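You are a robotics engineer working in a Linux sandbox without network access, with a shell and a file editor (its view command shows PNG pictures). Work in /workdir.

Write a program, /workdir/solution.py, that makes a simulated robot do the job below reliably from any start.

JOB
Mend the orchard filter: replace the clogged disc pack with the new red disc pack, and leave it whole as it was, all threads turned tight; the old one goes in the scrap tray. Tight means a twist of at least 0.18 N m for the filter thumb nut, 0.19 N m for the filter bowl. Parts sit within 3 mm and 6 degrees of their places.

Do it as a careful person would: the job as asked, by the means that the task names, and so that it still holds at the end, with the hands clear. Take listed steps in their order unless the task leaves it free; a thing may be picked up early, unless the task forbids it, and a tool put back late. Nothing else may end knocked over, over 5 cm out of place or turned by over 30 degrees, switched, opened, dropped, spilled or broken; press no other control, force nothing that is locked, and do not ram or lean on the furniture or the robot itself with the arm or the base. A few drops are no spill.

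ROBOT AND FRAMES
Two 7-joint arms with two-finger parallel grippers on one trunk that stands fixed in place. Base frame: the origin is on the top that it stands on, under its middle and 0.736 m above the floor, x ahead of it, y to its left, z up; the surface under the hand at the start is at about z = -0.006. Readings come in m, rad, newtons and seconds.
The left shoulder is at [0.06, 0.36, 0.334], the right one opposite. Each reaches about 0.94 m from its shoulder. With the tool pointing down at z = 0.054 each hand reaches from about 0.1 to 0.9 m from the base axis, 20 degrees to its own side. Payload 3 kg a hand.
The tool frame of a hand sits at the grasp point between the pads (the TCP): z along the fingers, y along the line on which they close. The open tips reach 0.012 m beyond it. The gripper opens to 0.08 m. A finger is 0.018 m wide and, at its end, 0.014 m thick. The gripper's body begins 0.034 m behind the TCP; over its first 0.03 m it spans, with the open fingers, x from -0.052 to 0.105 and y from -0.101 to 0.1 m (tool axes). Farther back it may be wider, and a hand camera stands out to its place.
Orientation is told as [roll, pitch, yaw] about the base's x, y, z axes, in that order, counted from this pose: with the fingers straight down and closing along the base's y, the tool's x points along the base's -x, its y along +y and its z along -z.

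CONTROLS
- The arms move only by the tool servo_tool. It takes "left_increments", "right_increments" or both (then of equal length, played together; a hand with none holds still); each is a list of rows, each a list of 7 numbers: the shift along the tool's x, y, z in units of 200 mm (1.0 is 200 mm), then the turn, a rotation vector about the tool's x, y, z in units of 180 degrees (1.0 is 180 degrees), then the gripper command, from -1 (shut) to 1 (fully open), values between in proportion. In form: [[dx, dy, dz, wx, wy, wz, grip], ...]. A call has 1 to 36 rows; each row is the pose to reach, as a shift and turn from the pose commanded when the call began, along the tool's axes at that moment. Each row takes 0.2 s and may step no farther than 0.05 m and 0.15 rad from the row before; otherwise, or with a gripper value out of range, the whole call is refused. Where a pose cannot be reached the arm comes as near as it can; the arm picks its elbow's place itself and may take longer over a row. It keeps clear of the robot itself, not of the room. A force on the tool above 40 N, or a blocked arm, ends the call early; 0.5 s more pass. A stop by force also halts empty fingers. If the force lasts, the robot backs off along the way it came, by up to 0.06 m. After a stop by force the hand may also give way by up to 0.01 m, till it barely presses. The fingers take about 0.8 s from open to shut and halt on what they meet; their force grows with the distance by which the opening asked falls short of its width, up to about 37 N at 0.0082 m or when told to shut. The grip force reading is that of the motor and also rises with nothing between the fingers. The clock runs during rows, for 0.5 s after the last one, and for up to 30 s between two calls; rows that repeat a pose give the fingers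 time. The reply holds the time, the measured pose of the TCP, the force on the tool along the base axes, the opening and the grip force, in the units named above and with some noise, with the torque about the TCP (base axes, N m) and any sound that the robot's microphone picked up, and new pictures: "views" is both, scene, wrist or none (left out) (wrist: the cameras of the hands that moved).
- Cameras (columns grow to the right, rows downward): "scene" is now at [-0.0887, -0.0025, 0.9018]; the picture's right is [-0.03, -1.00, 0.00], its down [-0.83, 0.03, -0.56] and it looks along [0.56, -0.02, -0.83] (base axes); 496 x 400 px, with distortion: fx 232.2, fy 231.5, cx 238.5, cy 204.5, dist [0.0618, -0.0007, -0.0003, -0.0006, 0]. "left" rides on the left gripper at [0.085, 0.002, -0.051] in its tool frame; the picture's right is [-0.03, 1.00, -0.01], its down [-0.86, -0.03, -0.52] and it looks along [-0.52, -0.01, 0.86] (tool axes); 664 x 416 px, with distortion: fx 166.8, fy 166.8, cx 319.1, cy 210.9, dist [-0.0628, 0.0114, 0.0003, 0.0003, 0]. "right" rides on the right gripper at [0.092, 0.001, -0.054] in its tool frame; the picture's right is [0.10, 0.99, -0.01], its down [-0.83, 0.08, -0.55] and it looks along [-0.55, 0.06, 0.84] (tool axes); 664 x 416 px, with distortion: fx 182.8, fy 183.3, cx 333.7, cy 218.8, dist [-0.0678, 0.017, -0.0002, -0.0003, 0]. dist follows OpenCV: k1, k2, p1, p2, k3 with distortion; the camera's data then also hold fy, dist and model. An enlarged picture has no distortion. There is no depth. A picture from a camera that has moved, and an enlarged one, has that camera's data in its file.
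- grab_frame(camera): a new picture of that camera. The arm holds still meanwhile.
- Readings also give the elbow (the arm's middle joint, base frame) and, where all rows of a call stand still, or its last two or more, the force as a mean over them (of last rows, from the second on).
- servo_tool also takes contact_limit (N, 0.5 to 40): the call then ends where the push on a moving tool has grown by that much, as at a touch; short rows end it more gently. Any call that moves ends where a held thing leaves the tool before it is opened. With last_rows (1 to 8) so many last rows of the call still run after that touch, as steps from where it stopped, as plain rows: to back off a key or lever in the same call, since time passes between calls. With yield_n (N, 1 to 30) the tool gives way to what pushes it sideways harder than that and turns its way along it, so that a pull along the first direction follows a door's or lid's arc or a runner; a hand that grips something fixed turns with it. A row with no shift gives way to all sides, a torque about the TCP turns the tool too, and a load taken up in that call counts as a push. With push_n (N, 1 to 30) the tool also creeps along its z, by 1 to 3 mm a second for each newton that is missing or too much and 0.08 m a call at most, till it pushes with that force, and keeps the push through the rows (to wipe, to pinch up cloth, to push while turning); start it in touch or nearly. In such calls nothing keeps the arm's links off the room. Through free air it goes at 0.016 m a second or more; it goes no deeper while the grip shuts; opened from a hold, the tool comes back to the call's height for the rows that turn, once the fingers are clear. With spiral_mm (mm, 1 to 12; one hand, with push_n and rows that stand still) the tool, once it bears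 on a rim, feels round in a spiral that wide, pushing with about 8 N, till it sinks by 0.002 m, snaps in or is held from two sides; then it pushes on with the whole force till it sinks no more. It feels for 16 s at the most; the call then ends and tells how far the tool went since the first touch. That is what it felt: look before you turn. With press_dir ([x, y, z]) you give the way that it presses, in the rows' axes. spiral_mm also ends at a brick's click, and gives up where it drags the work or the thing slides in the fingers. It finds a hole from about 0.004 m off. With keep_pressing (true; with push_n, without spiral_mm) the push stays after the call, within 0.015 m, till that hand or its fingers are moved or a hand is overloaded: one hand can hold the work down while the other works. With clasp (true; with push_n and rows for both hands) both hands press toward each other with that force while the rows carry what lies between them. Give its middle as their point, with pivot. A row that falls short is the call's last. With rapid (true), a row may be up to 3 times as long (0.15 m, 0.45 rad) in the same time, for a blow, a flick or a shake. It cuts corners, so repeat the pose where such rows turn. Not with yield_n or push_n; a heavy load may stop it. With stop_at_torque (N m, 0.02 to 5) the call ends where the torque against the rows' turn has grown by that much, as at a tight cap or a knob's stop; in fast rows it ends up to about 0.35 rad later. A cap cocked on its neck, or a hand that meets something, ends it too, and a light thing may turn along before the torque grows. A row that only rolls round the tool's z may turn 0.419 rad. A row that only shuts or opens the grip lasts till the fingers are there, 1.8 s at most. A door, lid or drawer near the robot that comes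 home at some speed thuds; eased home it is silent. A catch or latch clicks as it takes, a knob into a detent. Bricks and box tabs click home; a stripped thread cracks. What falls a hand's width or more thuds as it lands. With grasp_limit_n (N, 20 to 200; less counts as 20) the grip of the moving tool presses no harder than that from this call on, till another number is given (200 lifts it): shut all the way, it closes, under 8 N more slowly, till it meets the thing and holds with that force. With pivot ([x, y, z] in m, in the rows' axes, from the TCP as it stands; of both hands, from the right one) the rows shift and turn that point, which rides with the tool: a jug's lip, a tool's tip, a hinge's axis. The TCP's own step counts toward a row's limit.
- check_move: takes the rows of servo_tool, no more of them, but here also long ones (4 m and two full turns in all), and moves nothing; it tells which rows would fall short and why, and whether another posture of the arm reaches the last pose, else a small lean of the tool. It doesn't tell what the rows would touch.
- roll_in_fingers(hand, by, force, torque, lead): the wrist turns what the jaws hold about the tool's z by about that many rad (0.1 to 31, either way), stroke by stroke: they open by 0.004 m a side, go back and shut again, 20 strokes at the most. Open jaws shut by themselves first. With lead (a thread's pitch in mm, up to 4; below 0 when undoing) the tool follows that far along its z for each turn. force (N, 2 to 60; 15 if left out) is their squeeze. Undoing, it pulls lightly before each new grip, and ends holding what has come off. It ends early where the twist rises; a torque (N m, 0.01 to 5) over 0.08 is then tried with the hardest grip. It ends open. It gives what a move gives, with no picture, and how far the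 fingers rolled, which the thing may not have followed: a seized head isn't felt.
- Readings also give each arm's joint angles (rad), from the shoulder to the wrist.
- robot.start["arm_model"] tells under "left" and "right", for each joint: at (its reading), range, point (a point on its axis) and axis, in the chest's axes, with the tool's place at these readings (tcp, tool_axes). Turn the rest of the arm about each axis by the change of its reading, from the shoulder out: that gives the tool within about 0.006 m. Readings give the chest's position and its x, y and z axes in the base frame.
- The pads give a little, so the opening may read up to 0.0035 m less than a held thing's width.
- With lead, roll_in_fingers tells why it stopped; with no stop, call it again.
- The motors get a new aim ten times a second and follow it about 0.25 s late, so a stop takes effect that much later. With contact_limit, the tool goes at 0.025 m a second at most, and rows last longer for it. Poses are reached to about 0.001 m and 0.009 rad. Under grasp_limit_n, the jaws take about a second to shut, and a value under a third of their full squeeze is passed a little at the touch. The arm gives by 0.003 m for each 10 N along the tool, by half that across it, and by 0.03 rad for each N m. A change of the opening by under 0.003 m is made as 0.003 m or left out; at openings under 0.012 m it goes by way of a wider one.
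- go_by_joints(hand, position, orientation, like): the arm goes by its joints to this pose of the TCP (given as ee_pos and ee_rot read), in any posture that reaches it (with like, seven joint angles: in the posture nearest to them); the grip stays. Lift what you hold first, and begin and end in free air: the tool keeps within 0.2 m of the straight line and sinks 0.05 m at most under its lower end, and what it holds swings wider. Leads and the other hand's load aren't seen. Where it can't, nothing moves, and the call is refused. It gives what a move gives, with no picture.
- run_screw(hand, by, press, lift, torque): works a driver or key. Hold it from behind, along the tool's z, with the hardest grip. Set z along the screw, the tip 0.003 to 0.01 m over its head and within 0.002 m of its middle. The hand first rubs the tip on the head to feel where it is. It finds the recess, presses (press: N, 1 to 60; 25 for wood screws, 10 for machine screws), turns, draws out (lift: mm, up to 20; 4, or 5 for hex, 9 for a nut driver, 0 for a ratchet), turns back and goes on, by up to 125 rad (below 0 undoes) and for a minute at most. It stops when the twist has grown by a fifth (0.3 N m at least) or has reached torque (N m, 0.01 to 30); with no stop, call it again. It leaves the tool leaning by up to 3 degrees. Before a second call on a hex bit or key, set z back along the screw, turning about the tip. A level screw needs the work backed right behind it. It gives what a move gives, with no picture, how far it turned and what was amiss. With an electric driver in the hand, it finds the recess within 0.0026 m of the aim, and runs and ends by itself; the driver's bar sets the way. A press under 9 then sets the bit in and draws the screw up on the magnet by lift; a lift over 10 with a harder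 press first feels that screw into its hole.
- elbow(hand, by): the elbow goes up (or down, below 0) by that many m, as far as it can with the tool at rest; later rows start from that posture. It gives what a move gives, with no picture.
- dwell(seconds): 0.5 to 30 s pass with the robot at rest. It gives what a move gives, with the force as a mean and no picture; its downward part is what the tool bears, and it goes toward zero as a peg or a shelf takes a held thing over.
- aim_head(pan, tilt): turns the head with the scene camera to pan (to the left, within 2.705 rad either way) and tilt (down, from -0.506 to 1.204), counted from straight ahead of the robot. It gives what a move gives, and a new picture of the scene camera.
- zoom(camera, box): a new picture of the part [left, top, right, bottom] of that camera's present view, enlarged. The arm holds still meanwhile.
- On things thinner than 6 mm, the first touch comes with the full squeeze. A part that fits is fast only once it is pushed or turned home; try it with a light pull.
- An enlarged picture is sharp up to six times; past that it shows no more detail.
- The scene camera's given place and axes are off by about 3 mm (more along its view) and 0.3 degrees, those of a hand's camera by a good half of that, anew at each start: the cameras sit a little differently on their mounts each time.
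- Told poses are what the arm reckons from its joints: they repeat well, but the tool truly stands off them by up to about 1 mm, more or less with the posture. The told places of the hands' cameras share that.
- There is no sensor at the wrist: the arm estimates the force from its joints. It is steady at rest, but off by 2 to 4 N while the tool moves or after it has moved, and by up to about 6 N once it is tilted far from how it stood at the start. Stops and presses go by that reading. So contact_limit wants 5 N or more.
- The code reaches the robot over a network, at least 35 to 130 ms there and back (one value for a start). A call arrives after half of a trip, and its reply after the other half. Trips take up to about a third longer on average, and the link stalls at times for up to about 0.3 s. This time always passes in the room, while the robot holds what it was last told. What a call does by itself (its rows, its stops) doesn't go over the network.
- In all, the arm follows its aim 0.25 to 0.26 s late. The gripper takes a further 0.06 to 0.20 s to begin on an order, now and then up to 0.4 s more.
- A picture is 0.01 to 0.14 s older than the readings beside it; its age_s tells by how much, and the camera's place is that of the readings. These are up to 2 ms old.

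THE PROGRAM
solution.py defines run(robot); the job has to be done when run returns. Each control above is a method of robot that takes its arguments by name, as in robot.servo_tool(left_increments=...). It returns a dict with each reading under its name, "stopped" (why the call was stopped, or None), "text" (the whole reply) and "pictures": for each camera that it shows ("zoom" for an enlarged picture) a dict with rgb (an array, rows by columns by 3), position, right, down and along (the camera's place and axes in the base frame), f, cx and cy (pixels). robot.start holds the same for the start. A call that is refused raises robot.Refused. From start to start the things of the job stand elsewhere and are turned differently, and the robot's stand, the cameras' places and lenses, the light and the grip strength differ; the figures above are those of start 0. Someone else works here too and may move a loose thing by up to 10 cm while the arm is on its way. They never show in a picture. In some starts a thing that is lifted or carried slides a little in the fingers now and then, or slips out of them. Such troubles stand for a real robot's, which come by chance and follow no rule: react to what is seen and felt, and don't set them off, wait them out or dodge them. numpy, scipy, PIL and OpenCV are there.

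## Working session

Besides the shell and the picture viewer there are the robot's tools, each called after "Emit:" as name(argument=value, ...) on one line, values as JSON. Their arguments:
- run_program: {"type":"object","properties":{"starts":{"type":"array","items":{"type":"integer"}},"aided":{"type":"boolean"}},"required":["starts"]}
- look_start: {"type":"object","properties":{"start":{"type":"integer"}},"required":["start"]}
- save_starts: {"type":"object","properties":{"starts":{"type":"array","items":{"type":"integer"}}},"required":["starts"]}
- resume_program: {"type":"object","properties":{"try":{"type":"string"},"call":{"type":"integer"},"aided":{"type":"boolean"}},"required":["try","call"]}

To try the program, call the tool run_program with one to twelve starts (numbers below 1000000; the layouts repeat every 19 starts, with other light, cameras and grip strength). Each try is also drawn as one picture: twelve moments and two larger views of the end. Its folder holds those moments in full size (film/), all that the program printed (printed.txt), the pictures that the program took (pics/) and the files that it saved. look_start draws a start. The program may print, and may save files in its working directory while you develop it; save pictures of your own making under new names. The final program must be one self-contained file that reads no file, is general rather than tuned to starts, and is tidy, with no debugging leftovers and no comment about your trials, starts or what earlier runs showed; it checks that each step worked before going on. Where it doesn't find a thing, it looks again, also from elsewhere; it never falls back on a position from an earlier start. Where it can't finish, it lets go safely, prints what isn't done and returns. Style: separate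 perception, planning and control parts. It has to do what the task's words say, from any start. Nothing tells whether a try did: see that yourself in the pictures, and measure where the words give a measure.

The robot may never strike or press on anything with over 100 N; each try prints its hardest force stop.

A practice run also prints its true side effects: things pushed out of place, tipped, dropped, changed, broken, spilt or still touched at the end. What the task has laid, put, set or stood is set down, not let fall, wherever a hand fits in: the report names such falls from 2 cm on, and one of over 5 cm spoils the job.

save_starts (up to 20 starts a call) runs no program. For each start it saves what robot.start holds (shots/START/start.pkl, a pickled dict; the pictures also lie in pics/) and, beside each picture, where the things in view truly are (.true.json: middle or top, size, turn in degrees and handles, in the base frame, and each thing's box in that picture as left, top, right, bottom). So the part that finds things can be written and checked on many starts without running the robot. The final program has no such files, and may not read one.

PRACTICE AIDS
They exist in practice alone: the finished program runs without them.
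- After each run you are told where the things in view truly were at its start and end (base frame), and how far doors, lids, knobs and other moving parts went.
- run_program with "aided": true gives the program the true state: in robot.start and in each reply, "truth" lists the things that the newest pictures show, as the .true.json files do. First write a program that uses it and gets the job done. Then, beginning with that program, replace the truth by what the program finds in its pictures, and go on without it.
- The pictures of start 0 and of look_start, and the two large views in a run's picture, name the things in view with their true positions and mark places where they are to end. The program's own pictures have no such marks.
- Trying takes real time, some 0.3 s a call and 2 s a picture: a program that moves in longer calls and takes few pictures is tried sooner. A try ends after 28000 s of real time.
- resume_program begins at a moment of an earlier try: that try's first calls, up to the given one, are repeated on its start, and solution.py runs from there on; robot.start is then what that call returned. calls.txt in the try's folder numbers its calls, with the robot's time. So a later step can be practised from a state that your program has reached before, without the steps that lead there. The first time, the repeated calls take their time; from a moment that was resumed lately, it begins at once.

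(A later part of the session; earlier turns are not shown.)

```bash
cd /workdir && ls && ls dev src && wc -l src/*.py && cat dev/build.sh dev/summ.sh
```

```text
dev
my
pics
runs
shots
solution.py
src
start0
dev:
base.py
build.sh
ed.py
hooks.py
lib.py
mont.py
short.sh
show.py
src_v1
summ.sh
t1.py
t10.py
t11.py
t12.py
t13.py
t14.py
t15.py
t16.py
t17.py
t18.py
t2.py
t3.py
t4.py
t5.py
t6.py
t7.py
t8.py
t9.py
util.py
x_42.py
x_bowl.py
x_drop.py
x_idle.py
x_spiral.py
x_tip.py
x_torque.py

src:
10_head.py
20_things.py
30_picture.py
35_find.py
50_plan.py
70_control.py
80_job.py
  178 src/10_head.py
  111 src/20_things.py
  161 src/30_picture.py
  197 src/35_find.py
  333 src/50_plan.py
  182 src/70_control.py
  473 src/80_job.py
 1635 total
cd /workdir; if [ "$1" = final ]; then cat src/*.py > solution.py; else cat src/*.py dev/hooks.py $1 > solution.py; fi; python3 -m py_compile solution.py && rm -rf __pycache__; wc -l solution.py
cd /workdir/runs; for d in $1_start*; do echo "== $d $(grep -h 'mean twist' $d/dev.log | awk '{if($7<3) b=$5; else printf "%.2f(gf %s) ", $5-b, $7}')"; grep -h -E "TROUBLE|NONE|heard|Traceback|Error|slid|force on the tool rose" $d/dev.log | cut -c1-170 | head -${2:-8}; done
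```

```bash
cd /workdir && cat src/10_head.py src/20_things.py src/50_plan.py
```

```text
"""Mends the orchard filter: swaps the clogged disc pack for the red one and screws it shut again.

After some geometry and the makes of the things come perception, planning and control.
Lengths are in metres and angles in radians; places are in the base frame unless said otherwise.
"""
import itertools
import math
from contextlib import suppress
from dataclasses import dataclass
from functools import partial

import cv2
import numpy as np
from scipy import ndimage
from scipy.spatial.transform import Rotation

# ==================================================================================================
# Geometry
# ==================================================================================================

X, Y, UP = np.eye(3)
LEVEL = X + Y
DEGREE = math.pi / 180


def unit(vector):
    return vector / np.maximum(np.linalg.norm(vector, axis=-1, keepdims=True), 1e-12)


def turn(rotation_vector):
    return Rotation.from_rotvec(rotation_vector).as_matrix()


def heading(angle):
    return np.array([math.cos(angle), math.sin(angle), 0.0])


def bearing(vector):
    return math.atan2(vector[1], vector[0])


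def apart(a, b):
    """The level distance between places."""
    return np.linalg.norm((a - b)[..., :2], axis=-1)


def lattice(reach, step):
    """Shifts on a grid that fills the box of the given half sizes."""
    counts = np.round(np.asarray(reach) / step).astype(int)
    return np.array(list(itertools.product(*(range(-n, n + 1) for n in counts)))) * step


def around(centre, radius):
    return centre + radius * unit(lattice((1, 1, 1), 1))


def polygon(radius, sides):
    return radius * np.array([heading(2 * math.pi * k / sides) for k in range(sides)])


def rectangle(length, width):
    return np.array([[1, 1, 0], [-1, 1, 0], [-1, -1, 0], [1, -1, 0]]) * [length / 2, width / 2, 0]


def rounded(length, width, radius):
    centres = rectangle(length - 2 * radius, width - 2 * radius)
    return np.array([centre + radius * heading((2 * k + step) * math.pi / 4)
                     for k, centre in enumerate(centres) for step in range(3)])


def block(outline, low, high):
    """The lower and upper corners of an upright block."""
    return np.array([outline + low * UP, outline + high * UP])


def box_skin(xs, ys, zs, spacing):
    """Points all over the faces of a box, given by its extent along each axis."""
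    ticks = [np.linspace(a, b, math.ceil((b - a) / spacing) + 1) for a, b in (xs, ys, zs)]
    return np.array([point for point in itertools.product(*ticks)
                     if any(value in ends for value, ends in zip(point, (xs, ys, zs)))])


class Pose:
    """A rigid placement: position p and rotation R."""

    def __init__(self, p=(0.0, 0.0, 0.0), R=np.eye(3)):
        self.p = np.array(p, float)
        self.R = np.array(R, float)

    def __matmul__(self, other):
        if isinstance(other, Pose):
            return Pose(self.p + self.R @ other.p, self.R @ other.R)
        return np.asarray(other) @ self.R.T + self.p

    def inverse(self):
        return Pose(-self.R.T @ self.p, self.R.T)

    def shifted(self, shift):
        return Pose(self.p + shift, self.R)

    def at_height(self, z):
        return Pose([self.p[0], self.p[1], z], self.R)

    def step_to(self, other):
        """The shift and the rotation vector, in this pose's axes, that lead to the other."""
        step = self.inverse() @ other
        return step.p, Rotation.from_matrix(step.R).as_rotvec()

    def steps_along(self, path):
        """The steps to each pose of a path, with turns that count on past half a circle."""
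        steps = []
        for shift, rotation in map(self.step_to, path):
            if steps and np.linalg.norm(rotation - steps[-1][1]) > math.pi:
                rotation -= 2 * math.pi * unit(rotation)
            steps.append((shift, rotation))
        return steps

    def is_near(self, other, distance, angle=math.inf):
        return bool(np.all(np.linalg.norm(self.step_to(other), axis=1) < (distance, angle)))

    @property
    def axis(self):
        return self.R[:, 2]

    @property
    def lean(self):
        """The angle between the z axis and the vertical, whichever end is up."""
        return math.acos(min(1.0, abs(self.R[2, 2])))


class Edges:
    """Samples along a solid's edges: point, direction, and the normals of the faces that meet.

    With a window (height, inner and outer radius) they show only through that zone about z.
    """

    def __init__(self, lines, spacing, window=None):
        samples = []
        for start, end, first, second in lines:
            count = max(1, round(np.linalg.norm(end - start) / spacing))
            shares = (np.arange(count) + 0.5) / count
            samples += [(start + (end - start) * share, unit(end - start), first, second)
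                        for share in shares]
        self.samples = np.array(samples)
        self.points = self.samples[:, 0]
        self.window = window

    def seen_from(self, eye):
        """The samples at which one face is turned to the eye and the other away."""
        sight = eye - self.points
        first, second = (np.sum(sight * self.samples[:, k], axis=1) > 0 for k in (2, 3))
        shown = first != second
        if self.window:
            height, inner, outer = self.window
            radii = apart(self.points + sight * (height - self.points[:, 2:]) / sight[:, 2:], 0)
            shown &= (inner <= radii) & (radii <= outer)
        return self.samples[shown]


def solid(layers, spacing=0.002, window=None):
    """The edges of the solid that spans a rising series of level, counterclockwise polygons."""
    layers = np.asarray(layers)
    ahead = np.roll(layers, -1, axis=1)
    walls = unit(np.cross((ahead - layers)[:-1], np.diff(layers, axis=0)))
    lid = np.broadcast_to(UP, walls[:1].shape)
    faces = np.concatenate([-lid, walls, lid])
    rims = (layers, ahead, faces[:-1], faces[1:])
    ribs = (layers[:-1], layers[1:], walls, np.roll(walls, 1, axis=1))
    return Edges([line for group in (rims, ribs)
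                  for line in zip(*(array.reshape(-1, 3) for array in group))], spacing, window)


def rim(corners, face, spacing=0.002, window=None):
    """A closed line on a face, which shows whenever that face is turned to the eye."""
    return Edges([(a, b, face, 0 * UP) for a, b in zip(corners, np.roll(corners, -1, axis=0))],
                 spacing, window)


# ==================================================================================================
# The things
#
# A shape is a list of Edges, by which a thing is found; a bulk is a list of blocks, which the hand
# keeps clear of; a colour gives the ranges of the three measures of Picture.colours.
# ==================================================================================================

ANY = (-9, 9)


@dataclass(frozen=True, eq=False)
class Thing:
    name: str
    shape: list
    bulk: list
    colour: tuple


@dataclass(frozen=True, eq=False)
class Part(Thing):
    """A part of the filter. Its origin is the middle of the body that the fingers take."""
    width: float            # of that body
    sides: int              # of that body
    foot: float             # from the origin down to where it stands
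    top: float              # from the origin up to its upper face
    core: np.ndarray        # points that show its colour from whichever side
    grip: float             # from the origin up to the TCP that holds it
    pitch: float = 0.0      # of its thread
    thread: float = 0.0     # the length of its thread
    twist: float = 0.0      # N m, at which it is tight


def corners_of(thing, pose):
    return pose @ np.vstack([corners.reshape(-1, 3) for corners in thing.bulk])


def spot_under(part, pose):
    """The place under the part's origin that is level with its lowest point."""
    return pose.at_height(corners_of(part, pose)[:, 2].min()).p


def resting(part, spot, R=np.eye(3)):
    """The pose of a part that is turned so and rests on that spot."""
    return Pose(spot - spot_under(part, Pose(R=R)), R)


def ring(name, colour, width, height, bore, sides, **handling):
    half, outer, inner = height / 2, polygon(width / 2, sides), polygon(bore / 2, sides)
    body = block(outer, -half, half)
    shape = [solid(body), rim(outer + half * UP, UP, 0.004), rim(inner + half * UP, UP),
             rim(inner - half * UP, UP, window=(half, 0, 0.45 * bore))]
    core = polygon(0.33 * width, 8)
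    return Part(name, shape, [body], colour, width, sides, half, half, core, **handling)


def disc_pack(name, colour):
    return ring(name + " disc pack", colour, 0.042, 0.022, 0.013, 32, grip=0.008)


BLACK = ((-0.3, 0.2), (-0.2, 0.35), (-9, 0.0))
WHITE = ((-0.12, 0.15), (-0.18, 0.1), (0.1, 9))
RED = disc_pack("red", ((0.6, 9), ANY, ANY))
YELLOW = disc_pack("yellow", ((-0.1, 0.4), (-9, -0.65), (-0.4, 9)))
BLUE = disc_pack("blue", ((-9, -0.1), (0.3, 9), ANY))
CLOGGED = disc_pack("clogged", ((0.05, 0.4), (-0.45, -0.1), (-9, 0.0)))
COLLAR = ring("collar", WHITE, 0.042, 0.010, 0.013, 32, grip=0.009)
NUT = ring("thumb nut", BLACK, 0.030, 0.016, 0.0085, 10, grip=0.007,
           pitch=0.0015, thread=0.009, twist=0.18)

KNOB = solid([polygon(radius, 12) + z * UP for radius, z in
              ((0.0156, -0.009), (0.016, -0.0086), (0.016, 0.0086), (0.0156, 0.009))])
SKIRT = solid(block(polygon(0.0293, 24), -0.130, -0.112), 0.004, window=(0, 0.019, math.inf))
BOWL = Part("bowl", [KNOB, SKIRT],
            [block(polygon(0.030, 12), -0.130, -0.009), block(polygon(0.016, 12), -0.009, 0.009)],
            BLACK, width=0.032, sides=12, foot=0.130, top=0.009, grip=0.006,
            core=np.vstack([polygon(0.011, 8), polygon(0.027, 4) - 0.121 * UP]),
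            pitch=0.003, thread=0.009, twist=0.19)

# Heights over the foot of the filter head.
BOWL_SEAT, STACK_SEAT, SPINDLE_TIP = 0.056, 0.068, 0.1565

PLATE = block(rectangle(0.2, 0.13), 0, 0.012)
HEAD = Thing("filter", [solid(PLATE, 0.008)],
             [PLATE, block(rectangle(0.2, 0.04), 0, BOWL_SEAT),
              block(polygon(0.036, 12), 0, 0.066)],
             ((-0.4, 0.0), (0.0, 0.4), (-9, -0.3)))
SPINDLE = Thing("spindle", [solid(block(polygon(0.006, 16), STACK_SEAT, 0.138), 0.003),
                            solid(block(polygon(0.004, 16), 0.146, SPINDLE_TIP - 0.001), 0.003),
                            rim(polygon(0.0032, 16) + SPINDLE_TIP * UP, UP)],
                [block(polygon(0.008, 8), 0, SPINDLE_TIP)], (ANY, ANY, ANY))
TRAY_FLOOR, TRAY_RIM = 0.004, 0.03
TRAY_BODY = np.array([rounded(0.135, 0.105, 0.007), rounded(0.14, 0.11, 0.009) + TRAY_RIM * UP])
TRAY_WALLS = [np.roll(block(rectangle(0.137, 0.107), 0, TRAY_RIM), k, axis=1)[:, :2]
              for k in range(4)]
TRAY = Thing("scrap tray", [solid(TRAY_BODY, 0.01), rim(TRAY_BODY[1], UP, 0.02)],
             [block(rectangle(0.14, 0.11), 0, TRAY_FLOOR), *TRAY_WALLS],
             ((-0.1, 0.1), (-0.12, 0.08), (-0.35, 9)))
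BOARD_BODY = block(rectangle(0.14, 0.12), 0, 0.008)
BOARD = Thing("spares board", [solid(BOARD_BODY, 0.008)],
              [BOARD_BODY, block(polygon(0.008, 8), 0, 0.018)],
              ((0.15, 0.6), (-0.6, -0.12), (-9, -0.1)))

# The clearest edges of the open finger pads, in the tool's frame.
PADS = [Edges([(np.multiply(a, [1, side, 1]), np.multiply(b, [1, side, 1]), X, 0 * X)
               for side in (-1, 1)
               for a, b in (((0.009, 0.04925, -0.004), (0.009, 0.04925, 0.008)),
                            ((0.009, 0.040, 0.00956), (0.009, 0.048, 0.00956)),
                            ((-0.009, 0.0407, -0.0052), (-0.009, 0.0467, -0.0052)),
                            ((-0.009, 0.0401, -0.005), (-0.009, 0.0401, -0.001)))], 0.001)]


# ==================================================================================================
# Planning
#
# The fingers always close along a level line, so a yaw and a tilt tell how the tool is turned.
# The hand camera sits behind the fingers, as seen along the yaw. A positive tilt raises it and
# swings the palm ahead.
# ==================================================================================================

FINGERS_DOWN = np.diag([-1.0, 1.0, -1.0])
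SHOULDER = np.array([0.06, -0.36, 0.334])
SIDE_TILT = 42 * DEGREE         # lets the spindle pass between the palm and the camera
OTHER_TILTS = np.radians([0, 20, 42, 62, 76, 88])
VIEW_TILT = 30 * DEGREE         # makes the hand camera look straight down
WRIST_RANGE = (-3.45, 1.9)      # of the last joint, short of its stops
FIRST_TURN = 1.5                # that a part is turned into its thread before it is let go
WIDE_OPEN = 0.08
PLAY = 0.016                    # by which the fingers open wider than a part
CLEARANCE = 0.03                # from everything while the hand travels
MARGINS = (0.005, 0.015, 0.03, 0.045)
YAWS = np.arange(0, 360, 15) * DEGREE
LOOKOUTS = np.array([(0.55, -0.3, 0), (0.6, -0.05, 0), (0.45, 0.15, 0), (0.35, -0.05, 0),
                     (0.33, -0.3, 0)])

HAND = np.vstack([box_skin(*extent, 0.025) for extent in (
    ((-0.022, 0.022), (-0.102, 0.102), (-0.10, -0.033)),
    ((-0.055, -0.02), (-0.04, 0.04), (-0.08, -0.042)),
    ((0.02, 0.118), (-0.025, 0.025), (-0.095, -0.046)),
    ((-0.048, 0.048), (-0.048, 0.048), (-0.27, -0.11)))])

# Balls round the forearm: how far up from the wrist and how far out along the wrist's axis.
FOREARM = ((0, 0.06), (0, -0.06), (0.1, 0.05), (0.1, -0.05), (0.2, 0), (0.3, 0), (0.39, 0))


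def tool_pose(place, yaw, tilt):
    return Pose(place, turn(yaw * UP) @ turn(tilt * Y) @ FINGERS_DOWN)


def yaw_of(tool):
    """The tool's yaw, counted so that the wrist can turn from any yaw straight to any other."""
    middle = bearing(tool.p - SHOULDER) - np.mean(WRIST_RANGE)
    return middle + math.remainder(bearing(tool.R[:, 1]) - math.pi / 2 - middle, 2 * math.pi)


def tilt_of(tool):
    return math.atan2(tool.R[2, 0], -tool.R[2, 2])


def tilt_in(hold):
    """The tool's tilt at which a part that is held so stands upright."""
    return math.atan2(hold.axis[0], -hold.axis[2])


def glide(start, end, step=0.04):
    """Poses that lead from start to end, close enough together to be the rows of a move."""
    first, last = (np.array([*tool.p, yaw_of(tool), tilt_of(tool)]) for tool in (start, end))
    change = last - first
    length, angle = np.linalg.norm(change[:3]), np.linalg.norm(change[3:])
    count = math.ceil(max(length / step, angle / 0.125, 1))
    return [tool_pose(v[:3], *v[3:]) for v in np.linspace(first, last, count + 1)[1:]]


def sweep(start, end):
    """Poses that lead straight from start to end while turning the shorter way round."""
    shift, rotation = start.step_to(end)
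    shares = np.linspace(0, 1, 41)[1:]
    return [start @ Pose(share * shift, turn(share * rotation)) for share in shares]


def helix(start, axis, angle, pitch):
    """Poses that screw the tool down by the angle, about the vertical through a place."""
    return [Pose(axis - a * pitch / (2 * math.pi) * UP, turn(-a * UP)) @ start.shifted(-axis)
            for a in np.linspace(0, angle, math.ceil(angle / 0.125) + 1)[1:]]


def distinct(tools):
    """The tool poses, without those that are much like an earlier one."""
    given = []
    for tool in tools:
        if not any(tool.is_near(other, 0.02, 0.2) for other in given):
            given.append(tool)
            yield tool


def cheapest(costs, count=None):
    """The indices of the lowest finite costs, in rising order."""
    return [k for k in np.argsort(costs)[:count] if np.isfinite(costs[k])]


def fingers(opening):
    """Points over both fingers, in the tool's frame."""
    finger = np.vstack([box_skin((-0.009, 0.009), (0, 0.014), (-0.008, 0.012), 0.02),
                        box_skin((-0.011, 0.011), (0.008, 0.027), (-0.033, -0.015), 0.025)])
    return np.vstack([(finger + opening / 2 * Y) * [1, side, 1] for side in (-1, 1)])


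def forearm_skin(wrist, elbow, hinge):
    """Points over the wrist and forearm, for arrays of wrist and elbow places and wrist axes."""
    along = unit(elbow - wrist)
    centres = np.stack([wrist + up * along + out * hinge for up, out in FOREARM], axis=1)
    return around(centres[:, :, None], 0.065).reshape(len(wrist), -1, 3)


def arm_at(tools):
    """For each tool pose roughly: points over wrist and forearm, and the strain (1 at a limit)."""
    p, R = np.array([tool.p for tool in tools]), np.array([tool.R for tool in tools])
    along = R[:, :, 2]
    flange = p - 0.207 * along
    elbow = SHOULDER + 0.35 * (flange - SHOULDER) * [1, 1, 0] + 0.25 * UP
    hinge = unit(np.cross(along, elbow - flange))
    inward = np.cross(hinge, along)
    wrist = flange + 0.088 * inward
    roll = np.arctan2(np.sum(R[:, :, 0] * hinge, axis=1), np.sum(R[:, :, 0] * inward, axis=1))
    roll = (roll - np.mean(WRIST_RANGE) + math.pi) % (2 * math.pi) - math.pi
    bend = np.arctan2(*(np.sum((elbow - wrist) * way, axis=1) for way in (inward, -along)))
    strains = [np.abs(roll) / 2.5, np.abs(np.linalg.norm(wrist - SHOULDER, axis=1) - 0.48) / 0.21,
               np.abs(bend - 1.3) / 1.1]
    return forearm_skin(wrist, elbow, hinge), np.max(strains, axis=0)


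class Linkage:
    """The joints of an arm, by which its postures along a path are foreseen."""

    def __init__(self, model, chest):
        self.at, self.axes = np.array(model["at"]), np.array(model["axis"])
        self.points = np.add(model["point"], chest)
        self.tool = Pose(np.add(model["tcp"], chest), np.transpose(model["tool_axes"]))

    def posture(self, angles):
        """At these angles: a point on each joint, the axis of each joint, and the tool's pose."""
        link, points, axes = Pose(), [], []
        for point, axis, angle in zip(self.points, self.axes, angles - self.at):
            link = link @ Pose(point, turn(angle * axis)) @ Pose(-point)
            points.append(link @ point)
            axes.append(link.R @ axis)
        return np.array(points), np.array(axes), link @ self.tool

    def follow(self, angles, path):
        """The angles at each pose of the path, if the joints always turn as little as they can."""
        for goal in path:
            for _ in range(3):
                points, axes, tool = self.posture(angles)
                rates = np.hstack([np.cross(axes, tool.p - points), axes])
                error = np.hstack([tool.R @ step for step in tool.step_to(goal)])
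                angles = angles + rates @ np.linalg.solve(rates.T @ rates + 1e-4 * np.eye(6), error)
            yield angles

    def skins(self, series):
        """For each set of angles, points over the wrist and forearm."""
        points, axes, _ = map(np.array, zip(*map(self.posture, series)))
        return forearm_skin(points[:, 5], points[:, 3], axes[:, 5])


class Bench:
    """Where everything stands, and what room that leaves the arm."""

    def __init__(self):
        self.places = {}        # the pose of each thing that is known and not on the spindle
        self.stack = [CLOGGED, YELLOW, BLUE, COLLAR, NUT, BOWL]
        self.clutter = np.zeros(GRID.shape[:2])
        self.on_table = np.zeros(GRID.shape[:2], bool)

    @property
    def table(self):
        return self.places[HEAD].p[2] if HEAD in self.places else 0.0

    def under(self, pose):
        """The spot of the table under a pose."""
        return pose.at_height(self.table).p

    def seat_height(self, part):
        """How high over the table the part stands in the stack, or would stand on top of it."""
        below = itertools.takewhile(lambda other: other is not part, self.stack)
        stacked = STACK_SEAT + sum(other.foot + other.top for other in below)
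        return BOWL_SEAT if part is BOWL else stacked

    def seat(self, part):
        return Pose(self.places[HEAD].p + (self.seat_height(part) + part.foot) * UP)

    def tilt_for(self, part):
        """The tilt that the hand needs to hold the part at its seat."""
        over_tcp = SPINDLE_TIP - (self.seat_height(part) + part.foot + part.grip)
        return SIDE_TILT if over_tcp > 0.028 else 0.0

    def lift_for(self, part):
        """The lift from its seat that leaves the part well over the spindle and the nut."""
        return max(0.05, SPINDLE_TIP + 0.015 - self.seat_height(part))

    def shift_filter(self, shift):
        self.places[HEAD] = self.places[HEAD].shifted(shift)

    def on_spindle(self, pose):
        return apart(pose.p, self.places[HEAD].p) < 0.025

    def in_tray(self, pose):
        return bool(np.all(np.abs(self.places[TRAY].inverse() @ pose.p) < (0.058, 0.043, TRAY_RIM)))

    def everything(self):
        if HEAD not in self.places:
            return self.places
        seats = {part: self.seat(part) for part in self.stack}
        return {**self.places, SPINDLE: self.places[HEAD], **seats}

    def relief(self, without=(), margin=0.0):
        """For each cell, the height of the highest thing within the margin."""
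        heights = (self.table + self.clutter).astype(np.float32)
        for thing, pose in self.everything().items():
            for corners in [] if thing in without else thing.bulk:
                covered = filled(heights.shape, np.dstack(cells_of(pose @ corners)[::-1]))
                heights[covered] = np.maximum(heights[covered], (pose @ corners)[..., 2].max())
        width = 2 * round(margin / CELL) + 1
        return cv2.dilate(heights, cv2.getStructuringElement(cv2.MORPH_ELLIPSE, (width, width)))

    def gaps(self, tools, extra, without, margins):
        """For each margin and tool pose, the least height of the arm over what is under it."""
        body = np.vstack([HAND, extra])
        points = np.concatenate([[tool @ body for tool in tools], arm_at(tools)[0]], axis=1)
        cells = cells_of(points)
        return np.array([np.min(points[..., 2] - self.relief(without, margin)[cells], axis=1)
                         for margin in margins])

    def costs(self, tools, opening, without=()):
        """How cramped and awkward each tool pose is; infinite where the arm has no room for it."""
        room = np.sum(self.gaps(tools, fingers(opening), without, MARGINS) > 0, axis=0)
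        strain = arm_at(tools)[1]
        return np.where((room > 0) & (strain < 1.15), 2 * strain ** 3 + 6 * 0.4 ** room, np.inf)

    def ranked(self, tools, opening, without=(), costs=0.0):
        """Those of the tool poses that the arm has room for, the best first."""
        return [tools[k] for k in cheapest(costs + self.costs(tools, opening, without))]

    def clears(self, linkage, angles, path):
        """Tells whether along the path the wrist stays bent and the forearm clear of everything.

        Where it starts out short of that, it is enough that it gets no worse.
        """
        series = np.array([angles, *linkage.follow(angles, path)])
        points = linkage.skins(series)
        gaps = np.min(points[..., 2] - self.relief((), MARGINS[0])[cells_of(points)], axis=1)
        bends = series[:, 5]
        return gaps.min() > min(0, gaps[0] - 0.005) and bends.min() > min(0.25, bends[0] - 0.2)

    def routes(self, start, end, extra, keep_low):
        """Paths up from start, over everything between and down to end: a roomy and a tight one."""
        across = [start.at_height(end.p[2]), *glide(start.at_height(end.p[2]), end, 0.03)]
        roomy, tight = end.p[2] + CLEARANCE - self.gaps(across, extra, (), (CLEARANCE, MARGINS[0]))
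        tight[3:-3] = roomy[3:-3]
        for needs in (roomy, tight):
            needs = ndimage.maximum_filter1d([start.p[2], *needs, end.p[2]], 3)[1:-1]
            rising, falling = np.maximum.accumulate(needs), np.maximum.accumulate(needs[::-1])[::-1]
            hump = np.minimum(rising, falling)
            heights = hump if keep_low else np.full_like(hump, hump.max())
            stops = [start, *(tool.at_height(z) for tool, z in zip(across, heights)), end]
            yield [tool for a, b in itertools.pairwise(stops) for tool in glide(a, b)]
            keep_low = True

    def grips(self, part, pose, tilt):
        """Tool poses for taking the part, such that it stands upright at that tilt of the tool."""
        if pose.lean < 5 * DEGREE:
            tools = [tool_pose(pose.p + part.grip * UP, yaw, tilt) for yaw in YAWS]
        else:
            ends = (1,) if part is BOWL or pose.lean < 60 * DEGREE else (1, -1)
            tools = [tool_pose(pose.p + part.grip * axis, bearing(side * axis),
                               tilt + side * math.acos(axis[2]))
                     for axis in np.outer(ends, pose.axis) for side in (1, -1)]
        tools = [tool.at_height(max(tool.p[2], self.table + 0.014 + 0.006 * math.sin(tool.lean)))
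                 for tool in tools]
        without = [part, SPINDLE, *self.stack] if self.on_spindle(pose) else [part]
        return self.ranked(tools, part.width + PLAY, without)

    def views(self, place, height, extra):
        """Tool poses from which the hand camera looks down on the place."""
        over = place + height * UP
        tools = [tool_pose(over + 0.05 * heading(yaw), yaw, VIEW_TILT) for yaw in YAWS]
        lifts = np.maximum(0, 0.03 - self.gaps(tools, extra, (), [0.03])[0])
        return self.ranked([tool.shifted(lift * UP) for tool, lift in zip(tools, lifts)], WIDE_OPEN,
                           costs=10 * lifts)

    def fittings(self, part, hold):
        """Tool poses that hold the part at its seat in the filter."""
        foot = self.seat(part).p - part.foot * UP
        tools = [setting(part, hold, yaw, tilt_in(hold)).shifted(foot) for yaw in YAWS]
        if part.pitch:
            least = bearing(foot - SHOULDER) - WRIST_RANGE[1] + 1.5 * FIRST_TURN
            tools = [tool for tool in tools if yaw_of(tool) > least]
        return self.ranked(tools, part.width + PLAY, [SPINDLE, *self.stack])

    def parkings(self, part, hold):
        """Tool poses that stand the part out of the way, with room to take it for its seat."""
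        free = depth_in(self.relief() < self.table + 0.001)
        edge = depth_in(self.on_table)
        costs = 3 * apart(GRID, self.places[HEAD].p) + 15 * np.maximum(0, 0.11 - edge)
        for thing, pose in self.places.items():
            if thing is not BOARD:
                berth = 0.22 if BOWL in (part, thing) else 0.1
                costs += 20 * np.maximum(0, berth - apart(GRID, pose.p))
        girth = apart(corners_of(part, Pose()), 0).max()
        roomy = (free > girth + 0.022) & (edge > girth + 0.025)
        costs = np.where(roomy, costs, np.inf)[::4, ::4].ravel()
        likely = np.argsort(costs)[:240]
        spots = GRID[::4, ::4].reshape(-1, 3)[likely] + self.table * UP
        grips = [tool_pose(spot + (part.foot + part.grip) * UP, yaw, self.tilt_for(part))
                 for spot in spots for yaw in YAWS[::2]]
        taking = self.costs(grips, part.width + PLAY).reshape(len(spots), -1).min(axis=1)
        costs = costs[likely] + taking / 2
        best = cheapest(costs, 120)
        return self._settings(part, hold, spots[best], costs[best]) if best else []

    def scrappings(self, part, hold):
        """Tool poses that set the part down in the tray."""
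        offsets = lattice((2, 1, 0), 1) * [0.014, 0.012, 0]
        return self._settings(part, hold, self.places[TRAY] @ (offsets + TRAY_FLOOR * UP),
                              40 * apart(offsets, 0))

    def _settings(self, part, hold, spots, costs):
        """Tool poses that set the part on the spots: flat if there is room, else on its rim."""
        tools = []
        for slant in (0,) if part is BOWL else (0, 8, 16, 24, 36, 48):
            tilts = {tilt_in(hold) + sign * slant * DEGREE for sign in (-1, 1)}
            ways = [setting(part, hold, yaw, tilt) for yaw in YAWS[::2] for tilt in tilts]
            tools += self.ranked([way.shifted(spot) for spot in spots for way in ways],
                                 part.width + PLAY, costs=np.repeat(costs, len(ways)))
            if len(tools) > 100:
                break
        return tools


def setting(part, hold, yaw, tilt):
    """The tool pose that puts the held part over the origin, with its lowest point at height 0."""
    tool = tool_pose(np.zeros(3), yaw, tilt)
    foot = tool @ hold @ (-part.foot * UP)
    return tool.shifted(-np.array([*foot[:2], corners_of(part, tool @ hold)[:, 2].min()]))
```

```bash
cd /workdir && cat src/70_control.py
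```

```text
# ==================================================================================================
# Control
# ==================================================================================================

TOUCH = 6           # N, at which a careful move ends
HOVER = 0.05
ATTEMPTS = 6
STAY = (np.zeros(3), np.zeros(3))
ASIDE = tool_pose([0.40, -0.60, 0.42], 0, 0)
IDLE = tool_pose([-0.04, 0.85, 0.45], 100 * DEGREE, 0)


class Trouble(Exception):
    """A step has not worked out."""


class NoRoom(Trouble):
    """The arm can take none of the poses that would serve."""


class Arm:
    """Moves one arm and keeps its latest readings."""

    def __init__(self, robot, side):
        self.robot, self.side = robot, side
        self.reply = robot.start
        self.linkage = Linkage(robot.start["arm_model"][side], robot.start["chest position"])
        self.aim = self.pose        # the pose last commanded
        self.opening = WIDE_OPEN    # the opening last commanded

    def reading(self, name):
        return self.reply[f"{self.side}_{name}"]

    @property
    def pose(self):
        turned = Rotation.from_euler("xyz", self.reading("ee_rot")).as_matrix()
        return Pose(self.reading("ee_pos"), turned @ FINGERS_DOWN)

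    @property
    def on_aim(self):
        return self.aim.is_near(self.pose, 0.008, 0.04)

    @property
    def angles(self):
        return np.array(self.reading("joint angles"))

    @property
    def wrist(self):
        return self.angles[6]

    def _rows(self, steps):
        grip = 2 * self.opening / WIDE_OPEN - 1
        rows = [[*shift / 0.2, *rotation / math.pi, grip] for shift, rotation in steps]
        return {f"{self.side}_increments": np.array(rows).tolist()}

    def _play(self, steps, **options):
        """Plays steps from the aim, and tells whether they all ran."""
        self.reply = self.robot.servo_tool(**self._rows(steps), **options)
        stopped = self.reply["stopped"] or ""
        shift, rotation = steps[-1]
        self.aim = self.aim @ Pose(shift, turn(rotation))
        if not stopped and not self.on_aim:
            self.reply = self.robot.dwell(seconds=0.5)
        if not stopped and self.on_aim:
            return True
        self.aim = self.aim.at_height(self.pose.p[2]) if "row's line" in stopped else self.pose
        if "left the tool" in stopped:
            raise Trouble("a part slipped out of the fingers")
        return False

    def follow(self, path, **options):
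        """Moves through the poses, and tells whether it got to the end."""
        return all(self._play(self.aim.steps_along(path[k:k + 22]), **options)
                   for k in range(0, len(path), 22))

    def can_follow(self, path):
        stride = math.ceil(len(path) / 36)
        rows = self._rows(self.aim.steps_along(path[::-stride][::-1]))
        return f"{self.side} hand would fall short" not in self.robot.check_move(**rows)

    def travel(self, path):
        if not self.follow(path):
            raise Trouble("the arm was held up")

    def move(self, tool, step=0.02):
        self.travel(glide(self.aim, tool, step))

    def rise(self, height):
        self.move(self.aim.shifted(height * UP))

    def feel_to(self, z, limit=TOUCH):
        """Moves straight up or down to that height, and tells whether a touch ended it sooner."""
        goal = self.aim.at_height(z)
        near = goal.shifted(np.clip(self.aim.p[2] - z, 0, 0.01) * UP)
        path = glide(self.aim, near, 0.005) + glide(near, goal, 0.002)
        return not self.follow(path, contact_limit=limit)

    def wiggle_down(self):
        """Feels round for a hole while pressing down, and presses into it."""
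        self._play([STAY, STAY], push_n=2 * TOUCH, spiral_mm=3,
                   press_dir=(-UP @ self.aim.R).tolist())
        self.aim = self.pose

    def centre(self, place, point=(0, 0, 0)):
        """Works off the arm's slack until a point in the tool's frame is right over the place."""
        for gain in (1.0, 0.6, 0.5, 0.5):
            error = (place - self.pose @ point) * LEVEL
            if np.linalg.norm(error) < 0.00035:
                break
            self.move(self.aim.shifted(gain * error))

    def keep_elbow_up(self):
        if abs(self.angles[2]) > 0.7:
            self.reply = self.robot.elbow(hand=self.side, by=0.1)
            self.aim = self.pose

    def untangle(self):
        """Goes up and then aside by the joints, back into the kind of posture it started in."""
        self.move(self.aim.at_height(ASIDE.p[2]))
        self.reply = self.robot.go_by_joints(
            hand=self.side, position=ASIDE.p.tolist(), orientation=[0, 0, 0],
            like=self.robot.start[f"{self.side}_joint angles"])
        self.aim = self.pose

    def roll(self, angle, pitch=0.0, **options):
        """Turns about the tool's z, following a thread, and tells whether it got to the end."""
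        angles = np.linspace(0, angle, math.ceil(abs(angle) / 0.4 + 0.01) + 1)[1:]
        return self._play([(a * pitch / (2 * math.pi) * UP, a * UP) for a in angles], **options)

    def mean_twist(self, angle):
        """Turns in small steps and gives the mean of the torque readings, as each is rough."""
        twists = []
        for _ in range(10):
            self.roll(angle / 10)
            twists.append(self.reading("torque")[2])
        return np.mean(twists)

    def open_to(self, opening):
        self.opening = opening
        self.rest()

    def rest(self):
        self._play([STAY])

    def holds(self, part):
        return self.opening == 0 and abs(self.reading("grip_width") - part.width + 0.001) < 0.004


class Eyes:
    """Takes enlarged pictures and makes up for the cameras' being off their told places."""

    def __init__(self, robot, arm):
        self.robot, self.arm = robot, arm
        self.scene_camera = Camera(robot.start["pictures"]["scene"])
        self.hand_camera = Camera(robot.start["pictures"][arm.side])
        self.hand_camera.pose = arm.pose.inverse() @ self.hand_camera.pose
        self.mount = self.hand_camera.pose      # where the hand camera truly sits on the tool
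        self.scene_error = np.zeros(3)

    def from_head(self, points):
        reply = self.robot.zoom(camera="scene", box=self.scene_camera.box_round(points))
        picture = Picture(reply["pictures"]["zoom"])
        picture.pose = picture.pose.shifted(-self.scene_error)
        picture.balance()
        return picture

    def from_hand(self, points):
        self.arm.rest()
        box = self.hand_camera.box_round(self.arm.pose.inverse() @ points)
        picture = Picture(self.robot.zoom(camera=self.arm.side, box=box)["pictures"]["zoom"])
        picture.pose = self.arm.pose @ self.mount
        return picture

    def calibrate(self):
        """Finds out where the hand camera sits by a look at the open fingers."""
        picture = self.from_hand(self.arm.pose @ block(rectangle(0.02, 0.115), -0.01, 0.012))
        pads = find_pads(picture, self.arm.pose)
        if pads is not None:
            self.mount = pads.inverse() @ self.mount
        return pads is not None
```

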